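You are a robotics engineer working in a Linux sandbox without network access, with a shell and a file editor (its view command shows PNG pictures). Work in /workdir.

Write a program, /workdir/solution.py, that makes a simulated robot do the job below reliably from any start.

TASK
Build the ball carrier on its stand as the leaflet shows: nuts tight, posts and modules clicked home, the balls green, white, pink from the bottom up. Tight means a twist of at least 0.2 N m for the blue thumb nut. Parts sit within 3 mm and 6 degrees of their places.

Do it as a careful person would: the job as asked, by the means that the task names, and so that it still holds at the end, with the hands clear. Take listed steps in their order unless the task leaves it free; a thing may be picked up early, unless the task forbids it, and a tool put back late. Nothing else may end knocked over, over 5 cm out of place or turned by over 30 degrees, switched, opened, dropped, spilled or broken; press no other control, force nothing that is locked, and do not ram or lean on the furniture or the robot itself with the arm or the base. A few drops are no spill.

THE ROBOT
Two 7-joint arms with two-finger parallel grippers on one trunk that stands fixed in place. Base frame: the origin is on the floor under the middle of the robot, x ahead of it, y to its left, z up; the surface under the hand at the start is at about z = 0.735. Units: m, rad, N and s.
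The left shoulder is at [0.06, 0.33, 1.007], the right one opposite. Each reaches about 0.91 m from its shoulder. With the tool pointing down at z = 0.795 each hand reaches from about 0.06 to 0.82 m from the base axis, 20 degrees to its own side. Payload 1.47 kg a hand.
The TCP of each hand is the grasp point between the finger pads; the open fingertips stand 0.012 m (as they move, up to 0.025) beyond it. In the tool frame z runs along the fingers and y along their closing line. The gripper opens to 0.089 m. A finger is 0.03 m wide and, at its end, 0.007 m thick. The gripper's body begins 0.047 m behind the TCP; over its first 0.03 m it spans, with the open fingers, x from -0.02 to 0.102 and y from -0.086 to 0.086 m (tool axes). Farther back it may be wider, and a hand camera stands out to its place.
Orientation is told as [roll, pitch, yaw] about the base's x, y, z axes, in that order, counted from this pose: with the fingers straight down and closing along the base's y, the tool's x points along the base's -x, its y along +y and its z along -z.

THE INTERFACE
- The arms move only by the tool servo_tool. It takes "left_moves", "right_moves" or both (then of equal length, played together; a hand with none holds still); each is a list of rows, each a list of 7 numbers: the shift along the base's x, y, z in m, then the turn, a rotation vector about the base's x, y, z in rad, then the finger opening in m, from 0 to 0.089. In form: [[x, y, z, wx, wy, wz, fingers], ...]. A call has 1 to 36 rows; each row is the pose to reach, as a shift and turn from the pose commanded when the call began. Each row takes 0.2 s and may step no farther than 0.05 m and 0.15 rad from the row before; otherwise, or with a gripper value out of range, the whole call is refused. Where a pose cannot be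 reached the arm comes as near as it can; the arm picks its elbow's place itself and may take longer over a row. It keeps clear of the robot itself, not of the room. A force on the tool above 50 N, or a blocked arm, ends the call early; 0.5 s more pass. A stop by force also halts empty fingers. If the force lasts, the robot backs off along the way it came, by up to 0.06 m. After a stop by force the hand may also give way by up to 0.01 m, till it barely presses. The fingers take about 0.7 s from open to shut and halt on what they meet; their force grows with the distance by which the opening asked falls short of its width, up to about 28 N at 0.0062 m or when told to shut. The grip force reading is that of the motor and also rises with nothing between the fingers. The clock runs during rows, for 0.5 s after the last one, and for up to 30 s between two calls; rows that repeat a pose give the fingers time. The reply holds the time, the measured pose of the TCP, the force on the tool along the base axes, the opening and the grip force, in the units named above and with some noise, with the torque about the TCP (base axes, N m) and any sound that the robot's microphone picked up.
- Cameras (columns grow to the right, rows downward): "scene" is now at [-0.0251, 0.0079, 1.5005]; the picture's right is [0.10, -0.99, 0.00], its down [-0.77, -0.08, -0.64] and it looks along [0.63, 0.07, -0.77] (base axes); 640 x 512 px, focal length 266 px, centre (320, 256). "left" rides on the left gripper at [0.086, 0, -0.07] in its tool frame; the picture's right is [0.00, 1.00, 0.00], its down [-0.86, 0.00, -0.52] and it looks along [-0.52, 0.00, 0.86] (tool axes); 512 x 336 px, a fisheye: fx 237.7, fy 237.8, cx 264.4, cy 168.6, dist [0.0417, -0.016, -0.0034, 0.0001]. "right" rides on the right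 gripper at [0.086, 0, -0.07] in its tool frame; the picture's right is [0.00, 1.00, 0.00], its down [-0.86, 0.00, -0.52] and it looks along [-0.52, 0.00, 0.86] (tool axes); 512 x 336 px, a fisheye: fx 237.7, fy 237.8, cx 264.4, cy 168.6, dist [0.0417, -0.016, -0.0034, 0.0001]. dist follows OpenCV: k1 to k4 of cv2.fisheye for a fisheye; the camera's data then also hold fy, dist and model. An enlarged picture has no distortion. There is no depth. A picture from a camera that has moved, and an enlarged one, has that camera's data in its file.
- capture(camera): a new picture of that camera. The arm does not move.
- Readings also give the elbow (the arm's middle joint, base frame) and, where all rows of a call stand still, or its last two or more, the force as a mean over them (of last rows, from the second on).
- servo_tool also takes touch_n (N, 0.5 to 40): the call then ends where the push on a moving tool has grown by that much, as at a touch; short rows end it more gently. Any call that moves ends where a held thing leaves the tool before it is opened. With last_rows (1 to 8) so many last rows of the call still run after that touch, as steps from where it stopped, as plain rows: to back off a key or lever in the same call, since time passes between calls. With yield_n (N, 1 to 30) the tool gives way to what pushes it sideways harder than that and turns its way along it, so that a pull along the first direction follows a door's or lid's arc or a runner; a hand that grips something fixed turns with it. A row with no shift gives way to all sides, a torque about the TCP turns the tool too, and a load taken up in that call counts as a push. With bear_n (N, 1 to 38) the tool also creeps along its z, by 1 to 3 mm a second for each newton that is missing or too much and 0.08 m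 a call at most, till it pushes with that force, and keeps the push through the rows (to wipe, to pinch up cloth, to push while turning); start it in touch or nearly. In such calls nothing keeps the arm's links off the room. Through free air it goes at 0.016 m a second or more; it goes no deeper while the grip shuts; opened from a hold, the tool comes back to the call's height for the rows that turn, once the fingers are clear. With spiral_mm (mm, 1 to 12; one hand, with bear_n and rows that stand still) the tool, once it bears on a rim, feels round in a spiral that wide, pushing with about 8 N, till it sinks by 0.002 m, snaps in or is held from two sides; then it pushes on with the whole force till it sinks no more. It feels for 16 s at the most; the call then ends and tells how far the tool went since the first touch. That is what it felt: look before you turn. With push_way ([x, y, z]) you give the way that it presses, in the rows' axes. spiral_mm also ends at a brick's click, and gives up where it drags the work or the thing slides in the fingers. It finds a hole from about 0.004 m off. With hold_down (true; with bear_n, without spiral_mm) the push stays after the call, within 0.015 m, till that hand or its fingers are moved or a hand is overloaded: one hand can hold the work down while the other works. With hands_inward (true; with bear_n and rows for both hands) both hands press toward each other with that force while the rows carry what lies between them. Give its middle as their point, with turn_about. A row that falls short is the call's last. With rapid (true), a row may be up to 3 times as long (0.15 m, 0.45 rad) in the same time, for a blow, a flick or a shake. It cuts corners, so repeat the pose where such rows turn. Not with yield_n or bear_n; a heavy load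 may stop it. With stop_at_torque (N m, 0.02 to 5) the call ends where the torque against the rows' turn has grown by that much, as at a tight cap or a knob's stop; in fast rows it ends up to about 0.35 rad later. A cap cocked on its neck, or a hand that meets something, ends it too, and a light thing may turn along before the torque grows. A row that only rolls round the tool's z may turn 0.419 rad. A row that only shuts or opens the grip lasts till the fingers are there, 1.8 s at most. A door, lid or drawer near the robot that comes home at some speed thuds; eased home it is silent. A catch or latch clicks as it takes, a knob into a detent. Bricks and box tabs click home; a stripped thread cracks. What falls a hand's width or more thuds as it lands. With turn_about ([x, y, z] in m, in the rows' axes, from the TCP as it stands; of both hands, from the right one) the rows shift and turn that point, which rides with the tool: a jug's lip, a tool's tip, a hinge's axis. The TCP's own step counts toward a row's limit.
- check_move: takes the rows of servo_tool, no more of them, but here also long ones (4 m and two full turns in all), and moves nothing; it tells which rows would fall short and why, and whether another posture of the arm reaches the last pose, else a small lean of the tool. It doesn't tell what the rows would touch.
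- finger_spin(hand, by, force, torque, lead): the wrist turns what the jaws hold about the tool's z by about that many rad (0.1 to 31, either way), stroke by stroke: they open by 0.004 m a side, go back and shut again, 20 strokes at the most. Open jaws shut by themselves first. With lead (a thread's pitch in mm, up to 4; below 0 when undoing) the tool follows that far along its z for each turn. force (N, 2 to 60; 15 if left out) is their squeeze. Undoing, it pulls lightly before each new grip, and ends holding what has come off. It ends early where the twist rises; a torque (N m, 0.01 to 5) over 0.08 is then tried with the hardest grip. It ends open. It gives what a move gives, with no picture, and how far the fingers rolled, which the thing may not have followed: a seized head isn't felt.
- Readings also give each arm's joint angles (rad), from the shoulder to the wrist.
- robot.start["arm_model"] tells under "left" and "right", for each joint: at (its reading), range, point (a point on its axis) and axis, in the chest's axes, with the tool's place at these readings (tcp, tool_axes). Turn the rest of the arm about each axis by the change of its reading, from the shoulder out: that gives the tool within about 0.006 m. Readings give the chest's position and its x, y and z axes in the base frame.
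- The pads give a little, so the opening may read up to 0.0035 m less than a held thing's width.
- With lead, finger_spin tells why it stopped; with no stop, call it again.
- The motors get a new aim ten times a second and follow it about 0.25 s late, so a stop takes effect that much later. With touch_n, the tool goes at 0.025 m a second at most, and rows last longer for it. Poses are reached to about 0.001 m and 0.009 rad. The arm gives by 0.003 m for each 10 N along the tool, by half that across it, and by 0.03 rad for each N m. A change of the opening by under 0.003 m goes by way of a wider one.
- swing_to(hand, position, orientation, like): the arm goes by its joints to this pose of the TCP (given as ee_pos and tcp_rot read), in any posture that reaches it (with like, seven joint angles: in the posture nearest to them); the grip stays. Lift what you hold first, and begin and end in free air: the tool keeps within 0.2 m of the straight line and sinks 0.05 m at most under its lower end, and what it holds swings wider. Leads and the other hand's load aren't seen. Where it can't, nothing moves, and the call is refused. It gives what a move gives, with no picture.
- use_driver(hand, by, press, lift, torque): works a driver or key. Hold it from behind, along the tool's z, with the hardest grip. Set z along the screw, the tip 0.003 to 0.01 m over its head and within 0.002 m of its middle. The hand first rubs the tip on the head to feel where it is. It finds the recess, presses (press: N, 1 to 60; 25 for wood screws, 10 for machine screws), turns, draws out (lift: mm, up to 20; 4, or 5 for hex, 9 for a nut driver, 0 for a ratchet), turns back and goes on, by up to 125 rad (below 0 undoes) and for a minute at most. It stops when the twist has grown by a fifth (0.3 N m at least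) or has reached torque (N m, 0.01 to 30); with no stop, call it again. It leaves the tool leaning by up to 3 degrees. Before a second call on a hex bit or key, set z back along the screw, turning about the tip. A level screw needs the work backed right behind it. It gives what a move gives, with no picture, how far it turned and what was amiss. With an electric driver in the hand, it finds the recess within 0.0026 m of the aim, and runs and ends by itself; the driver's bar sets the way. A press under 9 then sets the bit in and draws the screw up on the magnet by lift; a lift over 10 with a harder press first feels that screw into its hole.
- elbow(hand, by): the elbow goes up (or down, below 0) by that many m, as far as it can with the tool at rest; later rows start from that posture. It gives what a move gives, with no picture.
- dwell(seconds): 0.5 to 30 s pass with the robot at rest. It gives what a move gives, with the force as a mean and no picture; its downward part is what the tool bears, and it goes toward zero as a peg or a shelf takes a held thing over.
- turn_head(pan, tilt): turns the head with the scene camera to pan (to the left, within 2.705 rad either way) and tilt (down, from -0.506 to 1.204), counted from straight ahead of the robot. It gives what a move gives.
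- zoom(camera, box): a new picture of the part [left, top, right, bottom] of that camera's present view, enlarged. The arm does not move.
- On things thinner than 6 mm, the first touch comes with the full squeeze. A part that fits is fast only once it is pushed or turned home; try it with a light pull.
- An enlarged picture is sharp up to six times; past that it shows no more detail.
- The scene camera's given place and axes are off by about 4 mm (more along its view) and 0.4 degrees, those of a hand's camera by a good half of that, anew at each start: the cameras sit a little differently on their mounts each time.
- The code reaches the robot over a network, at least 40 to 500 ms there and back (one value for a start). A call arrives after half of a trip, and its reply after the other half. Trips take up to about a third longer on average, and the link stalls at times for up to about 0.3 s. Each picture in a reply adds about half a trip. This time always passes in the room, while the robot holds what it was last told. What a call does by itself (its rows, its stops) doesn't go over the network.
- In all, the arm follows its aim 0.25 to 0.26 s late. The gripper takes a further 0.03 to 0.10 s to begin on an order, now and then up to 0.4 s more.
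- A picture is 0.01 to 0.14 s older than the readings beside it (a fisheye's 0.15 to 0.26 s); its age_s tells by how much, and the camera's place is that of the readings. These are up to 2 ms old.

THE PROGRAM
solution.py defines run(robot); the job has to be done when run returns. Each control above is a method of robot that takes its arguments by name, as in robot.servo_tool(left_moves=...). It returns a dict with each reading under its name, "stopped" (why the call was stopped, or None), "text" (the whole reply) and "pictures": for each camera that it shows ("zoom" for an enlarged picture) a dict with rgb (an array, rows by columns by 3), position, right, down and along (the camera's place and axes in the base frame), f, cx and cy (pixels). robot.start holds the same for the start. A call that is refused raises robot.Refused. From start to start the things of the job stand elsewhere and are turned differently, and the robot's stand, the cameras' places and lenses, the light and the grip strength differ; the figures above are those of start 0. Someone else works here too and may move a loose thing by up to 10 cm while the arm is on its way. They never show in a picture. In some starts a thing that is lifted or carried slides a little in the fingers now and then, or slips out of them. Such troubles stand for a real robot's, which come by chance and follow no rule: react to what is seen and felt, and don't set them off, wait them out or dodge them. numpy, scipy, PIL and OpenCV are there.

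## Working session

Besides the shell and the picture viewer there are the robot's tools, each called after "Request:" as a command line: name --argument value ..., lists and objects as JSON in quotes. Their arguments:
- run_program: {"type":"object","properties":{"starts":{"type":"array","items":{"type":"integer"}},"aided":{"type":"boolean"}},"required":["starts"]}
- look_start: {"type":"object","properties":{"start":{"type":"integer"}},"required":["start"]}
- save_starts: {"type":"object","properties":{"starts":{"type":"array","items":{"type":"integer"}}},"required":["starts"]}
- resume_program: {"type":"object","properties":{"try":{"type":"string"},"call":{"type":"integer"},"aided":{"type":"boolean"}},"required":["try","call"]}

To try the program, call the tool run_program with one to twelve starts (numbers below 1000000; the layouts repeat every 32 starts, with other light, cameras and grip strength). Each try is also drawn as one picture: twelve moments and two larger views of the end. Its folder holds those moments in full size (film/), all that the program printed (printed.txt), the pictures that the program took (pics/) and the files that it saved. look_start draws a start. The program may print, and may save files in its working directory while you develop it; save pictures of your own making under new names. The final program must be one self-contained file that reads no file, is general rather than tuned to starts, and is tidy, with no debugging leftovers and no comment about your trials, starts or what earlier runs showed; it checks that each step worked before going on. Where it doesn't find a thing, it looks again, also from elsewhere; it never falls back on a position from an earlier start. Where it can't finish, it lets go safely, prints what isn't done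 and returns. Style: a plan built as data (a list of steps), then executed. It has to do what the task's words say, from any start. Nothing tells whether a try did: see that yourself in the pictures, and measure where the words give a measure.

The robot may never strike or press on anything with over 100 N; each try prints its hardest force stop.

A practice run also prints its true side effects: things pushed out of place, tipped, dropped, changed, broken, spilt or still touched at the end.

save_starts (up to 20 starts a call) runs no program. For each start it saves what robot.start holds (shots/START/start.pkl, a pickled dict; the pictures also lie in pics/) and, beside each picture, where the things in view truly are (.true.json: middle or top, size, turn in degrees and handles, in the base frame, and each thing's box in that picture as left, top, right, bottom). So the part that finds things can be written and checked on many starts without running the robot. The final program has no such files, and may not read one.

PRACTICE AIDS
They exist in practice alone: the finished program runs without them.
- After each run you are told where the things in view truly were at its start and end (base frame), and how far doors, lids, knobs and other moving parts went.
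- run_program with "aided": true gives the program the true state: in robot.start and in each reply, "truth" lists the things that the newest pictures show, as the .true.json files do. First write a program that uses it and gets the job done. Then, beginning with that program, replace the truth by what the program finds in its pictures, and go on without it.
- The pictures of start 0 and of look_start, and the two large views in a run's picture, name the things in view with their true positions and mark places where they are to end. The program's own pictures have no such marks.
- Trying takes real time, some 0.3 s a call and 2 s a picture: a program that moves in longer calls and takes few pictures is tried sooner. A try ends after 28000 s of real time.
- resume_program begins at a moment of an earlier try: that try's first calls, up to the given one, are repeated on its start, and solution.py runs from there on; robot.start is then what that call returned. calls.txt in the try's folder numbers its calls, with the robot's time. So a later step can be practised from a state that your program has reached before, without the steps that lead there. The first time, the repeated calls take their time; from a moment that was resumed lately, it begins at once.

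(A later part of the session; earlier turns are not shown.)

```bash
cd /workdir; cat src/85_choosing.py src/90_build.py
```

```text
# ---------------------------------------------------------------- choosing

EASY = 2.0          # a move that costs less leaves room for error
AWKWARD = 4.5       # a move that costs more is worth some preparation
HOPELESS = 40       # a part that costs more to take is not tried
RIGHTING = 20       # what it adds to a move's cost to turn a part up
FINGER_ROOM = {"nut": 8 * MM}       # how far above the bench a small part that was turned over may be let go
ROOM = 0.045        # the clear bench that a part is best set down with, on every side


def tips(frame):
    """By how many quarter turns a pose has fallen over."""
    return int(np.digitize(tilt_of(frame), (0.5, 2)))


def rests_after(name, frame):
    """The ways to rest that are a quarter turn nearer to upright than a pose."""
    return [rest for rest in RESTS.get(name, [UPRIGHT]) if tips(resting(name, rest)) == tips(frame) - 1]


def tops_of(thing):
    """Points on which a fingertip can rest on a part: the one nearest to its middle, and others all over it."""
    skin = thing.skin
    heights = np.array([skin[close, 2].max() for close in cKDTree(skin[:, :2]).query_ball_point(skin[:, :2], 0.017)])
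    tops = skin[skin[:, 2] > heights - 1.5 * MM]
    points = [tops[length(tops - thing.middle).argmin()]]
    for _ in range(5):
        points.append(tops[length(tops[:, None] - points).min(1).argmax()])
    return [near(tops, point, 0.012).mean(0) for point in points]


class Planner:
    """Decides which hand moves which part where."""

    def __init__(self, world, arms):
        self.world, self.arms = world, arms
        self.passed = {}            # where each part lay when it was found to be out of the way
        self.cleared = Counter()    # how often each part has been set aside for each step
        self.dragged = Counter()    # and how often it has been drawn along the bench
        self.tried = []             # each part that was to be set aside, with the place for its middle

    def carrier(self, index):
        """The carrier as it will be when the plan has come to that step."""
        return np.vstack([self.world.one("stand").skin]
                         + [apply(step.target(self.world), SHAPES[step.part].skin) for step in PLAN[:index]])

    def cloud_at(self, index, *left_out):
        """All that will stand on the bench when the plan has come to that step."""
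        return np.vstack([self.world.wall, self.carrier(index)] + [
            thing.skin for thing in self.world.standing(*left_out)
            if thing.state == "fixed" or thing.state == "loose" and turn_of(thing.name) >= index])

    def fetch(self, step, without=None, bound=np.inf):
        """The cheapest way to bring a part straight to the carrier; the nearer part if two are alike."""
        best, berth = None, step.berth(self.world)
        for thing in sorted(self.world.named(step.part, "loose"), key=lambda thing: length(thing.middle - berth.frame[:3, 3])):
            if thing is not without:
                picker = Picker(self.arms, thing, self.world.cloud(thing, without))
                best = picker.best(berth, best.cost - 0.5 if best else bound) or best
        return best

    def endangered(self, step):
        """Loose parts that will be hard to take once the carrier has grown, and whether each lies in its very way."""
        for thing in self.world.things:
            if thing.state != "loose" or thing.name == "post" or turn_of(thing.name) <= PLAN.index(step):
                continue
            if length(self.passed.get(thing, UP) - thing.middle) < 5 * MM:
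                continue
            index = turn_of(thing.name)
            gap = thing.shape.gap(thing.frame, self.carrier(index)[len(SHAPES["stand"].skin):], 0.13)
            if gap < 8 * MM:
                yield thing, True
                continue
            if gap < 0.13 and not (later := Picker(self.arms, thing, self.cloud_at(index, thing))).best(bound=EASY):
                now = Picker(self.arms, thing, self.world.cloud(thing)).best()
                if now and not later.best(bound=now.cost + 1):
                    yield thing, False
            self.passed[thing] = thing.middle

    def scene_of(self, step, without=None):
        """A step's part at its place, and those of its kind that are still loose."""
        return np.vstack([apply(step.target(self.world), SHAPES[step.part].skin)]
                         + [thing.skin for thing in self.world.named(step.part, "loose") if thing is not without])

    def neighbours(self, step):
        """The loose parts that lie close to a step's part or to its place, the nearest first."""
        tree = cKDTree(self.scene_of(step)[:, :2])
        distances = {thing: tree.query(thing.skin[:, :2])[0].min()
                     for thing in self.world.things if thing.state == "loose" and thing.name != "post"}
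        return [thing for thing in sorted(distances, key=distances.get) if distances[thing] < 0.095]

    def preparations(self, step, cost):
        """Parts that are worth setting aside before a step of that cost, each with what that may cost."""
        neighbours = self.neighbours(step)
        for thing in neighbours:
            if self.fetch(step, thing, min(cost - 2.5, 2 * AWKWARD)):
                yield thing, max(cost, 3 * AWKWARD)
        for thing in neighbours:
            if thing.name == step.part:
                yield thing, 1.3 * cost - 3.4
        for thing in neighbours:
            if thing.name != step.part and cost > 4 * AWKWARD:
                yield thing, cost

    def off_limits(self, view, centre):
        """Points round a centre that lie beyond the bench's edges, and those where unknown things lie on it."""
        grid = level_grid(centre, (0.3, 0.62), 0.01)
        shown, on_bench = view.shows(grid), view.over_bench(grid)
        known = cv2.dilate(view.covered(grid, self.world.others()).astype(np.uint8), np.ones((5, 5))) > 0
        bare = view.sample(np.full(len(grid), "bench"), grid, 3) > 0.4
        return grid[shown & ~on_bench], grid[shown & on_bench & ~known & ~bare]

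    def clear_spots(self, thing, step, view, cloud, rest):
        """Poses for a part that rests in that way on bare bench and well away from the work, the roomiest first.

        What may roll is kept away from the bench's edge, and any part from where it has been taken before.
        """
        centre = self.world.one("stand").frame[:3, 3] + [-0.1, 0.03, 0]
        grid = level_grid(centre, (0.17, 0.44), 0.02).reshape(-1, 3)
        beyond, unknown = self.off_limits(view, centre)
        tree = cKDTree(np.vstack([cloud, beyond, unknown])[:, :2])
        used = sum(length(grid[:, :2] - place[:2]) < 0.06 for other, place in self.tried if other is thing)
        brink = np.maximum(0, 0.13 - cKDTree(beyond[:, :2]).query(grid[:, :2])[0]) * (thing.name in ROLLING)
        work = cKDTree(np.vstack([self.carrier(len(PLAN)), self.scene_of(step, thing)])[:, :2])
        lying = resting(thing.name, rest)
        folds = folds_of(thing.name, lying)
        rim = contour(*apply(lying, thing.shape.hull).max(0)[:2], 0.01, 0.012)[0]
        spots = []
        for yaw in np.arange(0, 2 * np.pi / folds, np.pi / 2) if folds else [0.0]:
            points = grid[:, None] + np.vstack([rim, rim / 2]) @ turn(UP * yaw).T
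            bare = view.sample(np.full(len(grid), "bench"), points, 1).mean(1)
            vacated = thing.shape.distances(apply(inverse(thing.frame), points)).min(-1) < 0.02
            bare += vacated.mean(1)
            room = np.minimum(tree.query(points[..., :2])[0], 0.6 * work.query(points[..., :2])[0]).min(1)
            reach = np.max([length(grid[:, :2] - arm.shoulder[:2]) for arm in self.arms], 0)
            merit = np.minimum(room, ROOM) - 0.1 * np.maximum(reach - 0.58, 0) - 0.02 * length(grid - thing.middle)
            merit -= 0.2 * brink * (1 - 0.6 * np.sin(yaw) * (thing.name == "wheelset")) + 0.005 * used ** 2
            spots += [(merit[k], pose(grid[k], yaw)) for k in np.flatnonzero((bare > 0.85) & (room > 0.012))]
        chosen = []
        for _, frame in sorted(spots, key=lambda spot: -spot[0]):
            if all(length(frame[:3, 3] - other[:3, 3]) > 0.05 or yaw_of(frame) != yaw_of(other) for other in chosen):
                chosen.append(frame)
                yield frame @ lying

    def onward(self, thing, frame, bound):
        """The cheapest move that would take a part on from a pose: to the carrier or, if it lies, toward upright."""
        index, best = turn_of(thing.name), None
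        picker = Picker(self.arms, replace(thing, frame=frame), self.cloud_at(index, thing))
        bound = min(bound, 3 * AWKWARD + RIGHTING * (tips(frame) > 0))
        if not tips(frame) or thing.name == "post":
            return picker.best(PLAN[index].berth(self.world), bound)
        foot = [*picker.thing.middle[:2], TABLE_Z + FINGER_ROOM.get(thing.name, 0)]
        for rest, yaw in product(rests_after(thing.name, frame), np.arange(4) * np.pi / 2):
            best = picker.best(Berth(pose(foot, yaw) @ resting(thing.name, rest)), best.cost - 2 if best else bound) or best
        return best

    def aside(self, thing, step, view, bound=np.inf, rest=UPRIGHT):
        """The cheapest move to a clear spot from which a hand can later take the part on, and that spot."""
        picker = Picker(self.arms, thing, self.world.cloud(thing))
        easiest = picker.best(bound=min(bound, HOPELESS))
        if not easiest:
            return None, None
        left = tips(resting(thing.name, rest))
        tipped = tips(thing.frame) != left
        least, short = easiest.cost + RIGHTING * tipped, FINGER_ROOM.get(thing.name, 0) * tipped
        if thing.name == "post" and rest == UPRIGHT:
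            spots = [frame for frame in self.world.sockets()
                     if all(length(post.frame[:3, 3] - frame[:3, 3]) > 0.01 for post in self.world.named("post"))]
        else:
            spots = islice(self.clear_spots(thing, step, view, picker.cloud, rest), 40)
        best = None, None
        for count, frame in enumerate(spots):
            move = picker.best(Berth(moved(frame, UP * short)), min(bound, 2 * least + 2 * AWKWARD))
            onward = move and self.onward(thing, frame, bound - move.cost)
            if onward:
                best, bound = (move, frame), move.cost + onward.cost
            if best[0] and bound < least + RIGHTING * (left > 0) + 0.5 + 0.3 * count:
                break
        return best

    def clear_away(self, thing, step, view, bound=np.inf, rest=UPRIGHT):
        """The same as aside, unless the part would stay as it is or has been moved twice for this step."""
        move, spot = self.aside(thing, step, view, bound, rest) if self.cleared[step, thing] < 2 else (None, None)
        if not move or length(apply(spot, thing.shape.hull) - apply(thing.frame, thing.shape.hull)).max() < 0.015:
            return None, None
        self.passed[thing] = apply(spot, thing.shape.middle)
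        return move, spot

    def touching(self, thing, point, shift=np.zeros(3), bound=4 * AWKWARD):
        """The cheapest way under a bound to set the closed fingertips on a point of a part and draw it along."""
        best, cloud = None, around(self.world.cloud(thing), point + shift / 2)
        for lean, yaw, arm in product((0, 15, -15, 30, -30), range(0, 360, 30), self.arms):
            axes = tool_axes(np.radians(yaw)) @ turn([0, np.radians(lean), 0])
            corner = -np.sign(round(axes[2, 0], 2)) * FINGER_HALF * MM * shift.any()
            tool = pose(point - axes @ [corner, 0, tip_reach(0)], rotation=axes)
            ends = [tool, moved(tool, shift)]
            cost = slant_cost(tool) + strain(arm, ends + [moved(end, UP * 0.02) for end in ends])
            if cost < bound:
                cost += 4 * crowding(min(clearance(arm, at, 0, cloud) for at in [tool] + glide(*ends, 0.015)))
            if cost < bound:
                cost += max(headroom_cost(arm, end, 0, cloud) for end in ends)
                best, bound = (Touch(arm, thing, tool, shift, cost), cost) if cost < bound else (best, bound)
        return best

    def slides(self, thing, view, later):
        """The level shifts that a part can slide along to get more room from a cloud, the best first.

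        A chassis on edge is pulled over onto its foot if there is room for that, or else only lengthwise.
        """
        shape, cloud, found = thing.shape, self.world.cloud(thing), []
        least, present = min(0, shape.gap(thing.frame, cloud, ROOM)) - MM, shape.gap(thing.frame, later, ROOM)
        footprint = apply(thing.frame, shape.hull[None]) * [1, 1, 0] + UP * TABLE_Z
        on_edge = thing.name == "chassis" and tips(thing.frame) == 1

        def free(shift, cloud=cloud):
            return (shape.gap(moved(thing.frame, shift), cloud, 0) >= least
                    and view.over_bench(footprint + shift + 0.02 * unit(shift)).all())

        pull = -0.035 * unit(thing.frame[:3, 2] * [1, 1, 0])
        firm = self.world.cloud(*(other for other in self.world.things if other.state == "loose"))
        if on_edge and all(free(part * pull, firm) for part in (0.5, 1, 1.5)):
            return [pull]
        for yaw in yaw_of(thing.frame) + np.arange(0, 16, 8 if on_edge else 1) * np.pi / 8:
            for shift in takewhile(free, np.arange(1, 17)[:, None] * 0.012 * turn(UP * yaw)[:, 0]):
                if (room := shape.gap(moved(thing.frame, shift), later, ROOM)) > present + 2 * MM:
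                    found.append((room - 0.1 * length(shift), shift))
        chosen = []
        for _, shift in sorted(found, key=lambda one: -one[0]):
            if all(length(shift - other) > 0.015 + 0.2 * length(shift) for other in chosen):
                chosen.append(shift)
        return chosen[:12]

    def dragging(self, thing, step, view):
        """The best way to draw a part out into the open, unless that was done often for this step; or None."""
        if self.dragged[step, thing] >= 4 or thing.name in BALLS:
            return None
        best, bound, later, points = None, np.inf, self.cloud_at(turn_of(thing.name), thing), tops_of(thing)
        for rank, shift in enumerate(self.slides(thing, view, later)):
            pick = Picker(self.arms, replace(thing, frame=moved(thing.frame, shift)), later).best(bound=min(bound, HOPELESS))
            for point in points:
                cost = (pick.cost if pick else 2 * HOPELESS - 100 * length(shift)) + 0.3 * rank + 30 * length(point - points[0])
                touch = cost < bound and self.touching(thing, point, shift, min(bound - cost, 4 * AWKWARD))
                if touch:
                    best, bound = touch, cost + touch.cost
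        return best

    def rescue(self, thing, step, view):
        """The move that takes a fallen part back toward upright, and the spot where it ends."""
        if thing.name == step.part and (tilt_of(thing.frame) < 0.3 or thing.name == "post"):
            picker = Picker(self.arms, thing, self.world.cloud(thing))
            direct = picker.best(step.berth(self.world), AWKWARD + 1.2 * RIGHTING * tips(thing.frame))
            if direct:
                return direct, None
        for rest in dict.fromkeys([UPRIGHT, *rests_after(thing.name, thing.frame)]):
            move, spot = self.aside(thing, step, view, rest=rest)
            if move:
                return move, spot
        same = max(RESTS.get(thing.name, [UPRIGHT]), key=lambda rest: resting(thing.name, rest)[2, :3] @ thing.frame[2, :3])
        return self.clear_away(thing, step, view, rest=same)

    def barring(self, step):
        """The fewest posts in their holder without which a hand brings a step's part, or at least gets at it."""
        world, berth = self.world, step.berth(self.world)
        posts = [post for post in world.named("post", "loose") if step.part != "post" and not post.astray]
        pickers = [(some, Picker(self.arms, thing, world.cloud(thing, *some))) for count in range(len(posts) + 1)
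                   for some in combinations(posts, count) for thing in world.named(step.part, "loose")]
        for goal, bound in ((berth, 1.5 * AWKWARD), (berth, 3 * AWKWARD), (None, AWKWARD), (None, HOPELESS)):
            for some, picker in pickers:
                if picker.best(goal, bound):
                    return some
        return ()

    def next_move(self, step, view):
        """The next move or drag toward a step, if any, with the spot on the bench where it ends, if it ends on one."""
        for thing in self.world.things:
            if thing.state == "loose" and thing.astray and (thing.name != "post" or step.part == "post"):
                move, spot = self.rescue(thing, step, view)
                if move := move or self.dragging(thing, step, view):
                    return move, spot
        for thing, blocking in self.endangered(step):
            move, spot = self.clear_away(thing, step, view)
            if move := move or blocking and self.dragging(thing, step, view):
                return move, spot
        direct = self.fetch(step)
        if direct and (direct.cost < AWKWARD or step.part == "post"):
            return direct, None
        for thing, bound in self.preparations(step, direct.cost if direct else np.inf):
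            move, spot = self.clear_away(thing, step, view, bound)
            if move:
                return move, spot
        for post in () if direct else self.barring(step):
            move, spot = self.aside(post, step, view, rest=ON_SIDE)
            if move:
                return move, spot
        for thing in self.world.named(step.part, "loose"):
            if move := direct or self.dragging(thing, step, view):
                return move, None
        return None, None
# ---------------------------------------------------------------- building

MOVES = 24      # the most that one step may take, with all clearing and trying again
TROUBLES = 9    # the most that may go wrong in one step


class Builder:
    """Works through the plan."""

    def __init__(self, robot):
        self.link, self.world = Link(robot), World()
        self.mover = Mover(self.link, self.world)
        self.lookout = Lookout(self.link, self.world, self.mover)
        self.planner = Planner(self.world, self.mover.arms)
        self.handler = Handler(self.link, self.world, self.mover, self.lookout)
        self.unheard = 0        # joints that were never heard to snap again

    def persist(self, attempt, *arguments):
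        """Repeat an attempt till it tells that it is through; after a trouble of any kind, get clear first."""
        troubles, pending, self.mover.wary = 0, False, False
        for arm in self.mover.arms:
            arm.shunned.clear()
        for _ in range(MOVES):
            try:
                if pending:
                    self.handler.recover()
                    pending = False
                if attempt(*arguments):
                    return
            except Exception as trouble:
                log("TROUBLE", trouble, odd(trouble))
                troubles, pending = troubles + 1, True
                if troubles >= TROUBLES:
                    raise Trouble(trouble) from trouble
                print(f"Trying again, because {trouble}.")
        raise Trouble("it took too many moves")

    def unfinished(self):
        return [step for step in PLAN if not self.world.built(step)]

    def advance(self, step):
        """Make the next move toward a step. Tells whether another step is due after that."""
        self.secure()
        if self.unfinished()[:1] == [step]:
            self.move_toward(step)
            self.secure()
        return self.unfinished()[:1] != [step]

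    def secure(self):
        """If a joint was heard to come apart, press on the clicked parts, the latest first, till it snaps again."""
        def clicked():
            return [thing for step in PLAN[::-1] if step.joint == "click" and (thing := self.world.built(step))]

        for thing in clicked():
            top = apply(thing.frame, UP * thing.shape.high[2])
            if self.link.clicks < len(clicked()) and (touch := self.planner.touching(thing, top)):
                self.handler.press(touch)
        self.unheard += max(0, len(clicked()) - self.link.clicks)
        self.link.clicks = max(self.link.clicks, len(clicked()))

    def move_toward(self, step):
        """Look round, then mount the step's part, or make room for that, or pick up what has fallen."""
        world, handler = self.world, self.handler
        self.lookout.refresh()
        place = step.target(world)
        for thing in world.named(step.part, "loose"):
            if step.joint == "thread" and step.fits(thing.frame, place, ENGAGED / MM):
                return self.retighten(thing, step)
            if step.fits(thing.frame, place):
                thing.frame, thing.state, thing.step = place, "built", step
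                return
        move, spot = self.planner.next_move(step, self.lookout.view)
        if move is None:
            for thing in world.named(step.part, "loose"):
                thing.state, thing.doubts = "lost", thing.doubts + 1
            raise Trouble(f"no hand can bring the {step.part}")
        if isinstance(move, Touch):
            log("DRAG", move.thing.name, move.arm.side, move.cost, move.thing.frame, move.tool, move.shift / MM)
            self.planner.dragged[step, move.thing] += 1
            return handler.drag(move)
        log("MOVE", move.thing.name, move.arm.side, round(np.degrees(np.arcsin((move.thing.frame @ move.pick.tool)[2, 0]))), move.cost, move.thing.frame, "to", spot, move.pick.kind)
        goal = move.thing.frame @ move.pick.tool
        try:
            hold = handler.grip(move)
            goal = (step.berth(world).frame if spot is None else spot) @ move.place.tool
            if spot is None:
                handler.mount(hold, step)
                handler.leave(hold, step)
            else:
                self.planner.tried.append((move.thing, apply(spot, move.thing.shape.middle)))
                handler.put_down(hold, spot)
                self.planner.cleared[step, move.thing] += 1
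        except Exception:
            if move.thing.state != "lost" and not (handler.hold and not handler.hold.gripped):
                move.arm.shunned.append(goal)
            raise

    def retighten(self, nut, step):
        """Spin down a nut that sits on its stud already."""
        nut.frame = pose(nut.frame[:3, 3])
        move = Picker(self.mover.arms, nut, self.world.cloud(nut)).best(Berth(nut.frame, spun=True))
        if move is None:
            raise Trouble("no hand can turn the nut")
        hold = self.handler.grip(move)
        self.handler.tighten(hold, step.target(self.world))
        self.handler.leave(hold, step)

    def withdraw(self):
        """Set down whatever is still held, and take both hands away."""
        handler = self.handler
        for action in (handler.recover, handler.abandon, *(partial(self.mover.park, arm) for arm in self.mover.arms)):
            try:
                action()
            except Exception as trouble:
                print(f"While getting clear: {trouble}.")


def run(robot):
    builder = Builder(robot)
    try:
        builder.persist(builder.lookout.survey)
        for _ in range(2 * len(PLAN)):
            for step in builder.unfinished()[:1]:
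                builder.persist(builder.advance, step)
    except Trouble as trouble:
        print(f"Stopped, because {trouble}.")
    builder.withdraw()
    missing = [step.part for step in builder.unfinished()]
    print(f"Not mounted: {', '.join(missing)}." if missing else "The ball carrier is built.")
    if builder.unheard:
        print("A post or module may not be clicked home.")
```

```bash
cd /workdir; cat src/70_eyes.py; cat dev/w33.py dev/t28.py
```

```text
# ------------------------------------------------------------------ looking

WORK_AREA = np.array([[0.24, -0.5], [0.92, 0.66]])
WIDE_AREA = np.array([[0.22, -0.8], [0.98, 0.86]])      # as far as a hand can fetch what has rolled away
FIXTURES = ("post holder", "ball tray", "wheel tray")
SWING_Z = 1.1                                # the tool is above all things, even if it dips
SURE = 0.55                                  # a search's score that leaves no doubt
RECOGNISED = 0.72                            # the same for the share of a lost part's edges
PROPPED = (1, 1, 6 * MM, 0.04, 0.04, 1)      # the freedom of a thing that may lie on a tray
MEASURED = (2 * MM, 2 * MM, 0.3 * MM, 0.01, 0.01, 0.03)     # the same for one whose pose is known well
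STEADY = (3 * MM, 3 * MM, 1e-5, 1e-5, 1e-5, 0.01)           # and for one of those that stands level
CARRYING_STEP = 0.016                        # of a row, with a part in the hand
# The share of its edges that a part shows from close by if it stands upright.
LEAST_SHARE = {"chassis": 0.35, "nut": 0.6, "headlamp": 0.68, "motor": 0.55, "battery": 0.72, "receiver": 0.65}


class Mover:
    """Takes the hands from place to place, one at a time and clear of all that is known."""

    def __init__(self, link, world):
        self.link, self.world = link, world
        self.arms = [Arm(link, side) for side in ("left", "right")]
        self.wary = False       # a hand has run into something unknown, so the hands go slowly and stop at a touch

    def travel(self, arm, goal):
        """Take an empty hand somewhere, with the other one out of the way."""
        for other in self.arms:
            if other is not arm:
                self.park(other)
        if arm.parked or arm.twisted:
            self.swing(arm, raised(arm, goal, SWING_Z))
        arm.parked = False
        self.lead(arm, self.way(arm, arm.aim, goal))

    def way(self, arm, start, goal, load=None):
        path = route(arm, start, goal, arm.roll, max(arm.opening, arm.width), self.world.cloud(), load)
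        if path is None:
            raise Trouble("no clear way for the hand")
        return resampled([start] + path, CARRYING_STEP if load else 0.035)

    def lead(self, arm, way):
        stop = arm.follow(way, still=1, **({"touch_n": 10} if self.wary else {}))
        if stop and (stop != "out of reach" or length(arm.tool[:3, 3] - way[-1][:3, 3]) > 0.01):
            self.wary = self.wary or "force" in stop or "block" in stop
            raise Trouble(stop)

    def swing(self, arm, goal):
        """Take an empty hand up above all things, and there into a fresh posture."""
        if arm.aim[2, 3] < SWING_Z - 0.01:
            top = raised(arm, arm.aim, SWING_Z)
            path = route(arm, arm.aim, top, arm.roll, arm.width, self.world.cloud())
            arm.follow(resampled([arm.aim] + (path or [backed(arm.aim, LOOK_BACK), top]), 0.035))
        return arm.tool[2, 3] > SWING_Z - 0.02 and arm.swing(goal)

    def park(self, arm):
        """Take an arm out of the way and out of the head's view."""
        goal = pose([0.27, arm.sign * 0.54, SWING_Z], rotation=tool_axes(arm.sign * 2.6))
        if not arm.parked and not self.swing(arm, goal):
            self.lead(arm, self.way(arm, arm.aim, goal))
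        arm.parked = True

    def vantage(self, arms, point, distance, yaws=np.arange(0, 360, 30), unlike=None):
        """A hand and its pose for a look at the point; the yaws count from the arm's bearing.

        The look is steep; or, given earlier views, slanting, open and from another side than they.
        """
        ray, cloud = np.array([-0.375, 0, 0.927]), around(self.world.cloud(), point)
        options = []
        for farther, lean, yaw, arm in product((1, 1.3), (0, 20, -20, 40, -40), yaws, arms):
            axes = tool_axes(arm.bearing(point) + np.radians(yaw)) @ turn([0, np.radians(lean), 0])
            tool = pose(point - axes @ (CAMERA[:3, 3] + farther * distance * ray), rotation=axes)
            options.append(((lean / 25) ** 2 + 10 * (farther - 1) + strain(arm, [tool]) + 0.3 * arm.parked, arm, tool))
        eyes = np.array([apply(tool, CAMERA[:3, 3]) for _, _, tool in options])
        sights = unit(eyes - point)
        costs = np.array([cost for cost, _, _ in options]) + 10 * np.abs((1 if unlike is None else 0.9) - sights[:, 2])
        if unlike is not None:
            costs += 6 * sum((shape.struck(frame, point + 0.015 * sights, sights) >= 0 for shape, frame in self.world.others()), 0)
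            costs += sum(8 * np.maximum(0, 1 - length(sights - unit(view.eye - point)) / 0.7) for view in unlike)
        for index in np.argsort(costs):
            _, arm, tool = options[index]
            if costs[index] < np.inf and clearance(arm, tool, OPEN, cloud) > MARGIN and tool[2, 3] > CRUISE_Z:
                return arm, tool
        return None, None


class Lookout:
    """Keeps the world up to date by the head's camera and the hands'."""

    def __init__(self, link, world, mover):
        self.link, self.world, self.mover = link, world, mover
        self.mount = np.eye(4)
        self.lens = self.view = self.before = None
        self.broken_off = []    # points at which a close look went wrong

    def overview(self):
        """The whole work area from the head, with the arms out of the way."""
        for arm in self.mover.arms:
            self.mover.park(arm)
        if self.lens is None:
            self.link.call("turn_head", pan=0.08, tilt=0.9)
            self.lens = self.link.call("capture", camera="scene")["pictures"]["scene"]
        corners = View(self.lens).project(np.array([[x, y, TABLE_Z] for x, y in product(*WORK_AREA.T)]))
        (left, top), (right, bottom) = corners.min(0).astype(int), corners.max(0).astype(int)
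        width = int(0.56 * (right - left))
        top = (top + bottom) // 2 - int(0.45 * width)
        tiles = [self.link.call("zoom", camera="scene", box=[int(x), int(top), int(x + width), int(top + 0.8 * width)])
                 for x in (left, right - width)]
        self.view = View(stitched(*(tile["pictures"]["zoom"] for tile in tiles)), self.mount)
        return self.view

    def peek(self, arms, point, distance, radius, **options):
        """A hand's view of a patch of the bench, or None if no hand gets there."""
        arm, tool = self.mover.vantage(arms, point, distance, **options)
        if arm is None:
            return None
        arm.opening = OPEN
        self.mover.travel(arm, tool)
        return arm.look(point + radius * np.array([[1, 0, 0], [-1, 0, 0], [0, 1, 0], [0, -1, 0]]))

    def spots(self, view, name, area, least=SURE, itself=None, **options):
        """Poses of a thing of that name on an area in a view, at places that no other is known to fill."""
        found = search(view, name, area.mean(0), np.ptp(area, axis=0) / 2, self.world.others(itself), **options)
        return [frame for frame, score in found if score > least and self.world.vacant(name, frame, itself)]

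    def sweep(self, first, area):
        """Views by the hands of patches all over an area, from one point outward."""
        right, left = area[:, 1] + [0.23, -0.26]
        ys = np.linspace(right, left, round((left - right) / 0.35) + 1)
        for middle in sorted([first[:2], *product((0.72, 0.42), ys)], key=lambda middle: length(middle - first[:2])):
            view = self.peek(self.mover.arms, np.array([*middle, TABLE_Z]), 0.34, 0.22)
            if view:
                yield view, square(middle, 0.22)

    def seek(self, name, least=SURE):
        """The pose of a thing that stands upright: looked for from the head, then by the hands."""
        for frame in self.spots(self.view, name, WORK_AREA, least):
            return frame
        hints = [frame[:3, 3] for frame in self.spots(self.view, name, WORK_AREA, 0.35)] + [WORK_AREA.mean(0)]
        for view, patch in self.sweep(hints[0], WORK_AREA):
            for frame in self.spots(view, name, patch):
                return frame
        raise Trouble(f"the {name} is nowhere to be seen")

    def survey(self):
        """Find the fixtures and all the parts, and set the cameras right. Tells that it is through."""
        world, view = self.world, self.overview()
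        world.things.clear()
        world.things.append(Thing("stand", self.seek("stand"), "fixed"))
        self.find_leaflets()
        self.find_wall()
        for name in FIXTURES:
            world.things.append(Thing(name, self.seek(name, least=0.47), "fixed"))
        world.things += [Thing("post", frame) for frame in world.sockets()]
        unseen = [step.part for step in PLAN if step.part != "post"] + ["gear"]
        for name in sorted(unseen, key=lambda name: name == "white ball"):
            for frame in self.spots(view, name, WIDE_AREA if name == "gear" else WORK_AREA)[:1]:
                world.things.append(Thing(name, frame, "fixed" if name == "gear" else "loose"))
                unseen.remove(name)
        if "deck" in unseen:
            world.things.append(Thing("deck", self.seek("deck")))
            unseen.remove("deck")
        for arm in self.mover.arms[::-1]:
            self.calibrate_hand(arm)
        self.calibrate_head()
        self.find_wall()
        for name in unseen:
            if name != "gear":
                world.things.append(Thing(name, self.seek(name)))
        return True

    def find_leaflets(self):
        """Find the leaflet behind the stand, and those of the jobs on either side."""
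        whole = View(self.lens, self.mount)
        for aside, span in ((0, 0.15), (0.8, 0.04), (-0.89, 0.04)):
            frame = pose(self.world.one("stand").frame[:3, 3] + [0.13, aside, 0])
            frame = locate(whole, "leaflet", locate(whole, "leaflet", frame, span, span)[0], span / 4, span / 3)[0]
            frame = locate(self.view, "leaflet", frame, 0.012, 0.015, freedom=STEADY)[0]
            self.world.things.append(Thing("leaflet", frame, "fixed"))

    def find_wall(self):
        """Find where the bench ends behind the stand, and take the wall to begin a little short of that."""
        stand = self.world.one("stand").frame
        frame = pose(stand[:3, 3], wrap(yaw_of(stand), np.pi / 2))
        grid = level_grid(np.array([0.5, 0.1, 0]), (0.25, 0.5), 3 * MM)
        bench = self.view.sample(np.full(len(grid), "bench"), apply(frame, grid), 1).mean(1)
        depth = grid[np.argmax(bench[:-6] - bench[6:]), 0, 0]
        self.world.wall = apply(frame, list(product([depth], np.arange(-1.1, 1.1, 0.015), np.arange(0, 0.55, 0.015))))

    def calibrate_hand(self, arm):
        """Measure how a hand's camera sits and tints, by looking at both ends of the deck from two sides."""
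        deck = self.world.one("deck")
        for _ in range(3):
            views = [self.peek([arm], apply(deck.frame, [x, 0, 0.01]), 0.19, 0.085, yaws=yaws)
                     for x, yaws in ((-0.06, (90, 60)), (0.06, (90, 60)), (0.06, (270, 240)), (-0.06, (270, 240)))]
            views = [view for view in views if view]
            if len(views) > 2:
                arm.bench, others = np.median([view.bench_colour() for view in views], 0), self.world.others(deck)
                for view in views:
                    view.bench = arm.bench
                start = locate(views[0], "deck", deck.frame, 0.025, 0.05, others)[0]
                mount, frame, share = calibrate(views, deck.shape, start, others)
                log("calibrated", arm.side, len(views), share, mount[:3, 3] / MM, np.degrees(turn_between(np.eye(4), mount)), frame)
                if share > 0.6:
                    arm.mount = mount
                    return
            self.refresh()
        raise Trouble("a hand's camera could not be set right")

    def calibrate_head(self):
        """Correct the head's camera, and all that it found, by what the hands see of the fixtures."""
        eye, axes = self.view.eye, self.view.frame[:3, :3]
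        rows, offsets, measured = [], [], {}
        for thing in map(self.world.one, ("wheel tray", "stand", "post holder")):
            view = self.peek(self.mover.arms, thing.middle, 0.2 if thing.name == "stand" else 0.3, thing.shape.radius + 0.02)
            if view is None:
                continue
            frame, share, guess = max(((*locate(view, thing.name, guess, 0.025, 0.04, self.world.others(thing)), guess)
                                       for guess in both_ways(thing.name, thing.frame)), key=lambda tried: tried[1])
            log("fixture", thing.name, share, frame, thing.frame)
            if share > 0.4:
                thing.frame, measured[thing] = guess, frame
                for end in (thing.shape.low, thing.shape.high):
                    seen, true = apply(thing.frame, end), apply(frame, end)
                    for normal in np.linalg.svd([seen - eye])[2][1:]:
                        rows.append(np.hstack([normal @ axes, np.cross(seen - eye, normal) @ axes]))
                        offsets.append((true - seen) @ normal)
        if self.world.one("stand") not in measured:
            raise Trouble("the stand could not be measured")
        step = robust_step(np.array(rows), np.array(offsets), 0.1, 0.03, [4 * MM] * 3 + [0.007] * 3, np.zeros(6))
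        change = self.view.frame @ pose(step[:3], rotation=turn(step[3:])) @ inverse(self.view.frame)
        self.mount = self.mount @ pose(step[:3], rotation=turn(step[3:]))
        self.view.remount(self.mount)
        for thing in self.world.things:
            ray = apply(change, thing.middle) - self.view.eye
            shift = self.view.eye + ray * (thing.middle[2] - self.view.eye[2]) / ray[2] - thing.middle
            thing.frame = measured.get(thing, moved(thing.frame, shift, UP * yaw_of(change)))
        for post, frame in zip(self.world.named("post"), self.world.sockets()):
            post.frame = frame

    def refresh(self):
        """Check from the head that the loose parts lie where they were; look for those that are lost."""
        view = self.overview()
        for thing in self.world.things:
            if thing.state == "loose" and thing.name != "post" and not thing.astray or thing.name == "gear":
                if locate(view, thing.name, thing.frame, 5 * MM, 0.04, self.world.others(thing))[1] < 0.45:
                    for frame in self.spots(view, thing.name, square(thing.middle, 0.16), SURE, thing)[:1]:
                        if length(apply(frame, thing.shape.middle) - thing.middle) > 0.012:
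                            log("moved", thing.name, thing.frame, frame)
                            thing.frame, thing.examined = frame, False
        for thing in self.world.things:
            if thing.state == "lost":
                self.find(thing)
        self.before = view

    def find(self, thing):
        """Look for a part that has fallen or was moved, and measure it from close by.

        The longer that takes, the poorer a fit will do; each doubt about the part makes the search last longer.
        """
        tried, best, sure = [], (None, 0), min(RECOGNISED, LEAST_SHARE.get(thing.name, 1) + 0.2)
        for point in self.leads(thing):
            if sum(length(point - other) < 0.035 for other in 2 * tried + self.broken_off) < 2:
                self.broken_off.append(point)
                best = max(best, self.follow_up(thing, point), key=lambda one: one[1])
                tried.append(self.broken_off.pop())
            if best[1] > sure - 0.025 * len(tried) + 0.1 * thing.doubts:
                break
        self.broken_off.clear()
        if best[1] < sure - 0.2:
            raise Trouble(f"the {thing.name} is nowhere to be seen")
        thing.frame, thing.state, thing.examined = best[0], "loose", True
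        log("found", thing.name, thing.frame, thing.astray)

    def follow_up(self, thing, point):
        """Examine a part near a point, and again if it seems to lie to one side. If both agree, the better fit counts."""
        first = self.examine(thing, point)
        if first[1] < 0.4 or length(apply(first[0], thing.shape.middle) - point) < 0.035:
            return first
        second = self.examine(thing, apply(first[0], thing.shape.middle), first[0])
        agreed = second[1] > 0.4 and length(apply(first[0], thing.shape.hull) - apply(second[0], thing.shape.hull)).max() < 8 * MM
        return first if agreed and first[1] > second[1] + 0.1 else second

    def leads(self, thing):
        """Points near which a lost part may lie, the likeliest first."""
        cloud, last, back = self.world.cloud(), thing.middle, self.world.wall[:, 0].mean()
        area, tops = (WIDE_AREA, ALL_TOPS) if thing.name in ROLLING else (WORK_AREA, OWN_TOP)
        rests = RESTS.get(thing.name, [UPRIGHT])[:4]
        for ray in changes(self.view, self.before or self.view, thing.shape, area):
            for height in (0.015, 0.07, 0.15, 0.24):
                point = self.view.eye + ray * (TABLE_Z + height - self.view.eye[2]) / ray[2]
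                if point[0] + height < back + 0.03 and (height < 0.02 or length(cloud - point).min() < 0.03):
                    yield point
        below = near(cloud[cloud[:, 2] < last[2]], last, 0.02)
        yield np.array([*last[:2], below[:, 2].max(initial=TABLE_Z) + 0.015])
        for frame in self.spots(self.view, thing.name, area, 0.45, thing, tops=tops, rests=rests[:1])[:2]:
            yield apply(frame, thing.shape.middle)
        for view, patch in self.sweep(last, area):
            for frame in self.spots(view, thing.name, patch, 0.4, thing, tops=tops, rests=rests)[:2]:
                yield apply(frame, thing.shape.middle)

    def examine(self, thing, point, guess=None):
        """The pose of a part that lies near a point in any way, seen from three sides, and how well it fits."""
        name, shape, views = thing.name, thing.shape, []
        span = shape.radius + 0.05
        for _ in range(3):
            view = self.peek(self.mover.arms, point, 0.16 + 0.7 * shape.radius, span, unlike=views)
            views += [view] if view else []
        cloud = self.world.cloud(thing)

        def credit(frame):
            middle = apply(frame, shape.middle)
            height, foot = lowest(shape, frame), np.array([[[*middle[:2], TABLE_Z]]])
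            elsewhere = guess is not None and length(middle - point) > 0.03 + shape.radius / 2
            adrift = (self.view.shows(foot) & ~self.view.over_bench(foot, ALL_TOPS)).all()
            if height < -0.012 or adrift or elsewhere or not self.world.vacant(name, frame, thing):
                return 0
            return 1 if height > -4 * MM and min(height, shape.gap(frame, cloud, 0.01)) < 7 * MM else 0.5

        guesses = [thing.frame if guess is None else guess] + sketches(views, name, point, span)
        frame, share = reconstruct(views, name, guesses, self.world.others(thing), credit)
        log("examine", name, point / MM, len(views), share, frame, keep(views, name, point, self.world))
        if frame is None or len(views) < 2:
            return None, 0
        frame = straightened(name, facing(views, name, frame))
        grounded = lowest(shape, frame) < (7 if shape.gap(frame, cloud, 0.01) > 7 * MM else 3) * MM
        for rest in RESTS.get(name, [UPRIGHT]) if grounded else ():
            lying = resting(name, rest)
            error = np.cross(frame[:3, :3] @ lying[2, :3], UP)
            if frame[2, :3] @ lying[2, :3] > 0 and length(error) < min(0.1, 4 * MM / shape.radius):
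                frame = turned(frame, shape.middle, error)
                frame = fit(views, shape, moved(frame, -UP * lowest(shape, frame)), LYING, self.world.others(thing))[0]
        return frame, share

    def inspect(self, arm, thing):
        """Measure a loose thing from close by. Tells whether it is there."""
        view = arm.look(apply(thing.frame, thing.shape.hull), 22)
        others = self.world.others(thing)
        if thing.examined:
            grounded = abs(lowest(thing.shape, thing.frame)) < 0.1 * MM
            frame, share = locate(view, thing.name, thing.frame, 4 * MM, 0, others, np.minimum(MEASURED, LYING if grounded else 1))
        elif thing.name == "post":
            frame, share = locate(view, "post", thing.frame, 4 * MM, 0, others, (1, 1, MM, 0.02, 0.02, 1e-5))
        elif thing.shape.radius > 0.1:
            frame, share = locate(view, thing.name, thing.frame, 7 * MM, 0.03, others)
        else:
            found = search(view, thing.name, thing.middle, (thing.shape.radius + 0.02,) * 2, others, 2, None)
            frame, share = found[0] if found else (thing.frame, 0)
            frame = facing([view], thing.name, frame)
            if any(tray.shape.gap(tray.frame, apply(frame, thing.shape.skin), MM) < MM
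                   for tray in map(self.world.one, FIXTURES)):
                frame, share = fit([view], thing.shape, frame, PROPPED if thing.name in FOLDS else PROPPED[:3] + (1e-5,) * 3,
                                   others, (4, 3, 2, 1.5, 1.2, 1.2))
        log("inspect", thing.name, share, frame, thing.frame)
        there = share > (0.33 if thing.examined else LEAST_SHARE.get(thing.name, 0.5))
        if there:
            off = yaw_of(frame) - yaw_of(thing.frame)
            same = off - wrap(off, 2 * np.pi / FOLDS[thing.name]) if thing.name in FOLDS else off
            thing.frame = frame if thing.examined else frame @ pose(yaw=-same)
        return there

    def confirm(self, arm, thing, step):
        """Whether a part that a hand has just left is seen at its place on the carrier."""
        shape, place, others = thing.shape, thing.frame, self.world.others(thing)
        view = arm.look(near(thing.skin, place[:3, 3], 0.085), 22)
        if thing.name in BALLS:
            cap = thing.skin[length(thing.skin - thing.middle - 0.026 * unit(UP + unit(view.eye - thing.middle))) < 0.014]
            colour = np.full(len(cap), shape.solids[0].colour)
            log("verify", view.sample(colour, cap).mean(), place, place)
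            if view.sample(colour, cap).mean() > 0.4:
                return True
        else:
            frame, share = fit([view], shape, place, MEASURED, others, (4, 3, 2, 1.2, 1.2))
            log("verify", share, frame, place)
            if share > 0.48 and step.fits(facing([view], thing.name, frame), place):
                return True
        frame, share = self.examine(thing, thing.middle)
        return share > min(0.52, LEAST_SHARE.get(thing.name, 1) + 0.1) and step.fits(frame, place)
# worlds of run 033, from the truth that was printed
exec(open('/workdir/dev/t8.py').read().split("if __name__=='__main__':\n  arms")[0])
import json
sys.path.insert(0,'/workdir/dev'); from pic import picmap
def picture(pics,k):
    d=json.load(open(pics[k][:-3]+'json')); d['rgb']=cv2.imread(pics[k])[...,::-1]; return d
def head(run,k=None):
    pics=picmap(run); k=k or max(pics); return View(stitched(picture(pics,k-1),picture(pics,k)))
def make(stand,parts,built=0,posts=4):
    w=World(); c=np.array([*stand,735])*MM
    for n,d,yaw in (('stand',(0,0),-90),('post holder',(58,-300),90),('ball tray',(-10,-300),90),('wheel tray',(33,274),90),('gear',(-77,505),0),('leaflet',(148,10),0),('leaflet',(148,800),0),('leaflet',(120,-894),0)):
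        w.things.append(Thing(n,pose(c+np.array([*d,0])*MM,np.radians(yaw)),'fixed'))
    w.wall=c+list(product([0.358],np.arange(-1.1,1.1,0.015),np.arange(0,0.55,0.015)))
    for st in PLAN[:built]:
        t=Thing(st.part,st.target(w),'built'); t.step=st; w.things.append(t)
    for f in w.sockets()[:posts]: w.things.append(Thing('post',f))
    for n,x,y,yaw in parts:
        yaw=np.radians(yaw); p=np.array([x,y,0])-turn(UP*yaw)@SHAPES[n].middle; p[2]=0.735
        w.things.append(Thing(n,pose(p,yaw)))
    return w,FakeView(c)
arms=[FakeArm('left'),FakeArm('right')]
def w20(): return make((623,10),[('teal frame',.421,.11,167),('purple frame',.434,.239,-85),('green ball',.557,-.423,0),('white ball',.535,-.353,0),('pink ball',.409,-.282,0),('cross',.48,.407,-25),('motor',.894,-.303,-149),('battery',.515,-.309,120),('receiver',.416,-.182,51)],7)
def w30(): return make((673,11),[('teal frame',.441,.082,-166),('purple frame',.526,.375,-4),('green ball',.529,-.408,0),('white ball',.453,0,0),('pink ball',.742,-.411,0),('cross',.456,.182,90)],13,0)
class Final:
    """views of a final-build run, with the hands' cameras calibrated again"""
    def __init__(s,run,deck):
        s.pics=picmap(run); ks=[k for k in sorted(s.pics) if picture(s.pics,k)['position'][2]<1.4][:8]; s.cal={}
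        yaw=np.radians(deck[2]); f=pose([deck[0],deck[1],TABLE_Z],yaw)
        for side,kk in (('right',ks[:4]),('left',ks[4:])):
            vs=[s.raw(k) for k in kk]; b=np.median([v.bench_colour() for v in vs],0)
            for v in vs: v.bench=b
            st=locate(vs[0],'deck',f,0.025,0.05)[0]; m,fr,sh=calibrate(vs,SHAPES['deck'],st); s.cal[side]=(m,b); print(side,'calibrated',round(sh,2))
    def raw(s,k,m=None,b=None,w=89):
        p=picture(s.pics,k); v=View(p,m,b); return v
    def view(s,k,side):
        return s.raw(k,*s.cal[side])
def keep(*a): pass
def play(w,view,steps,quiet=False):
    P=Planner(w,arms)
    for st in steps:
        for i in range(10):
            t0=time.time(); m,s=P.next_move(st,view)
            if m is None: print(st.part,'NONE'); return False
            th=m.thing
            if isinstance(m,Touch):
                print(st.part,'| drag',th.name,(m.shift/MM).round(),round(m.cost,1)); th.frame=moved(th.frame,m.shift); P.dragged[st,th]+=1; continue
            berth=st.berth(w) if s is None else Berth(s)
            pick=th.frame@m.pick.tool; park=pose([0.27,m.arm.sign*0.54,SWING_Z],rotation=tool_axes(m.arm.sign*2.6)); look=backed(pick,LOOK_BACK)
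            r0=route(m.arm,raised(m.arm,look,SWING_Z),look,None,m.opening,w.cloud())
            r=route(m.arm,moved(pick,UP*LIFT),moved(berth.frame@m.place.tool,UP*berth.hover),None,m.pick.width,w.cloud(th),(th.shape,inverse(m.pick.tool)))
            if not quiet or s is not None or not r or not r0 or m.cost>4: print(st.part,'|',th.name,m.arm.side,round(m.cost,1),(th.frame[:3,3]/MM).round(),'->',None if s is None else ((s[:3,3]/MM).round(),s[:3,2].round(1)),[float(x) for x in m.pick.kind],'' if r0 else 'NOWAY','' if r else 'NOROUTE','%.0fs'%(time.time()-t0))
            if s is None: break
            th.frame=s; P.cleared[st,th]+=1; th.examined=tilt_of(s)>0.1
        th.frame=st.target(w); th.state='built'; th.step=st
    return True
exec(open('/workdir/dev/w33.py').read())
def fmt(f): return '%s tilt %.1f ax %s'%((f[:3,3]/MM).round(1),np.degrees(tilt_of(f)),f[:3,2].round(3))
def w158(m=(.874,-.268,-169)):
    w,v=make((672.5,10),[('teal frame',.441,.082,-166),('purple frame',.526,.375,-4),('green ball',.529,-.408,0),('white ball',.453,0,0),('pink ball',.742,-.411,0),('cross',.456,.182,90),('motor',*m),('battery',.487,-.154,100),('receiver',.431,-.279,0)],7)
    w.named('leaflet')[0].frame=pose([.826,.008,.735]); return w,v
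if __name__=='__main__':
  for m in ((.874,-.268,-169),(.871,-.258,-176)):
    w,v=w158(m); th=w.one('motor'); posts=w.named('post'); lf=w.named('leaflet')[0]
    for nm,out in (('all',[]),('no posts',posts),('no leaflet',[lf]),('none',posts+[lf])):
        p=Picker(arms,th,w.cloud(th,*out)); b=p.best(); d=p.best(PLAN[7].berth(w))
        print(m,nm,b and (round(b.cost,1),[float(x) for x in b.pick.kind]),d and (round(d.cost,1),[float(x) for x in d.pick.kind]),flush=True)
    play(w,v,PLAN[7:8])
```

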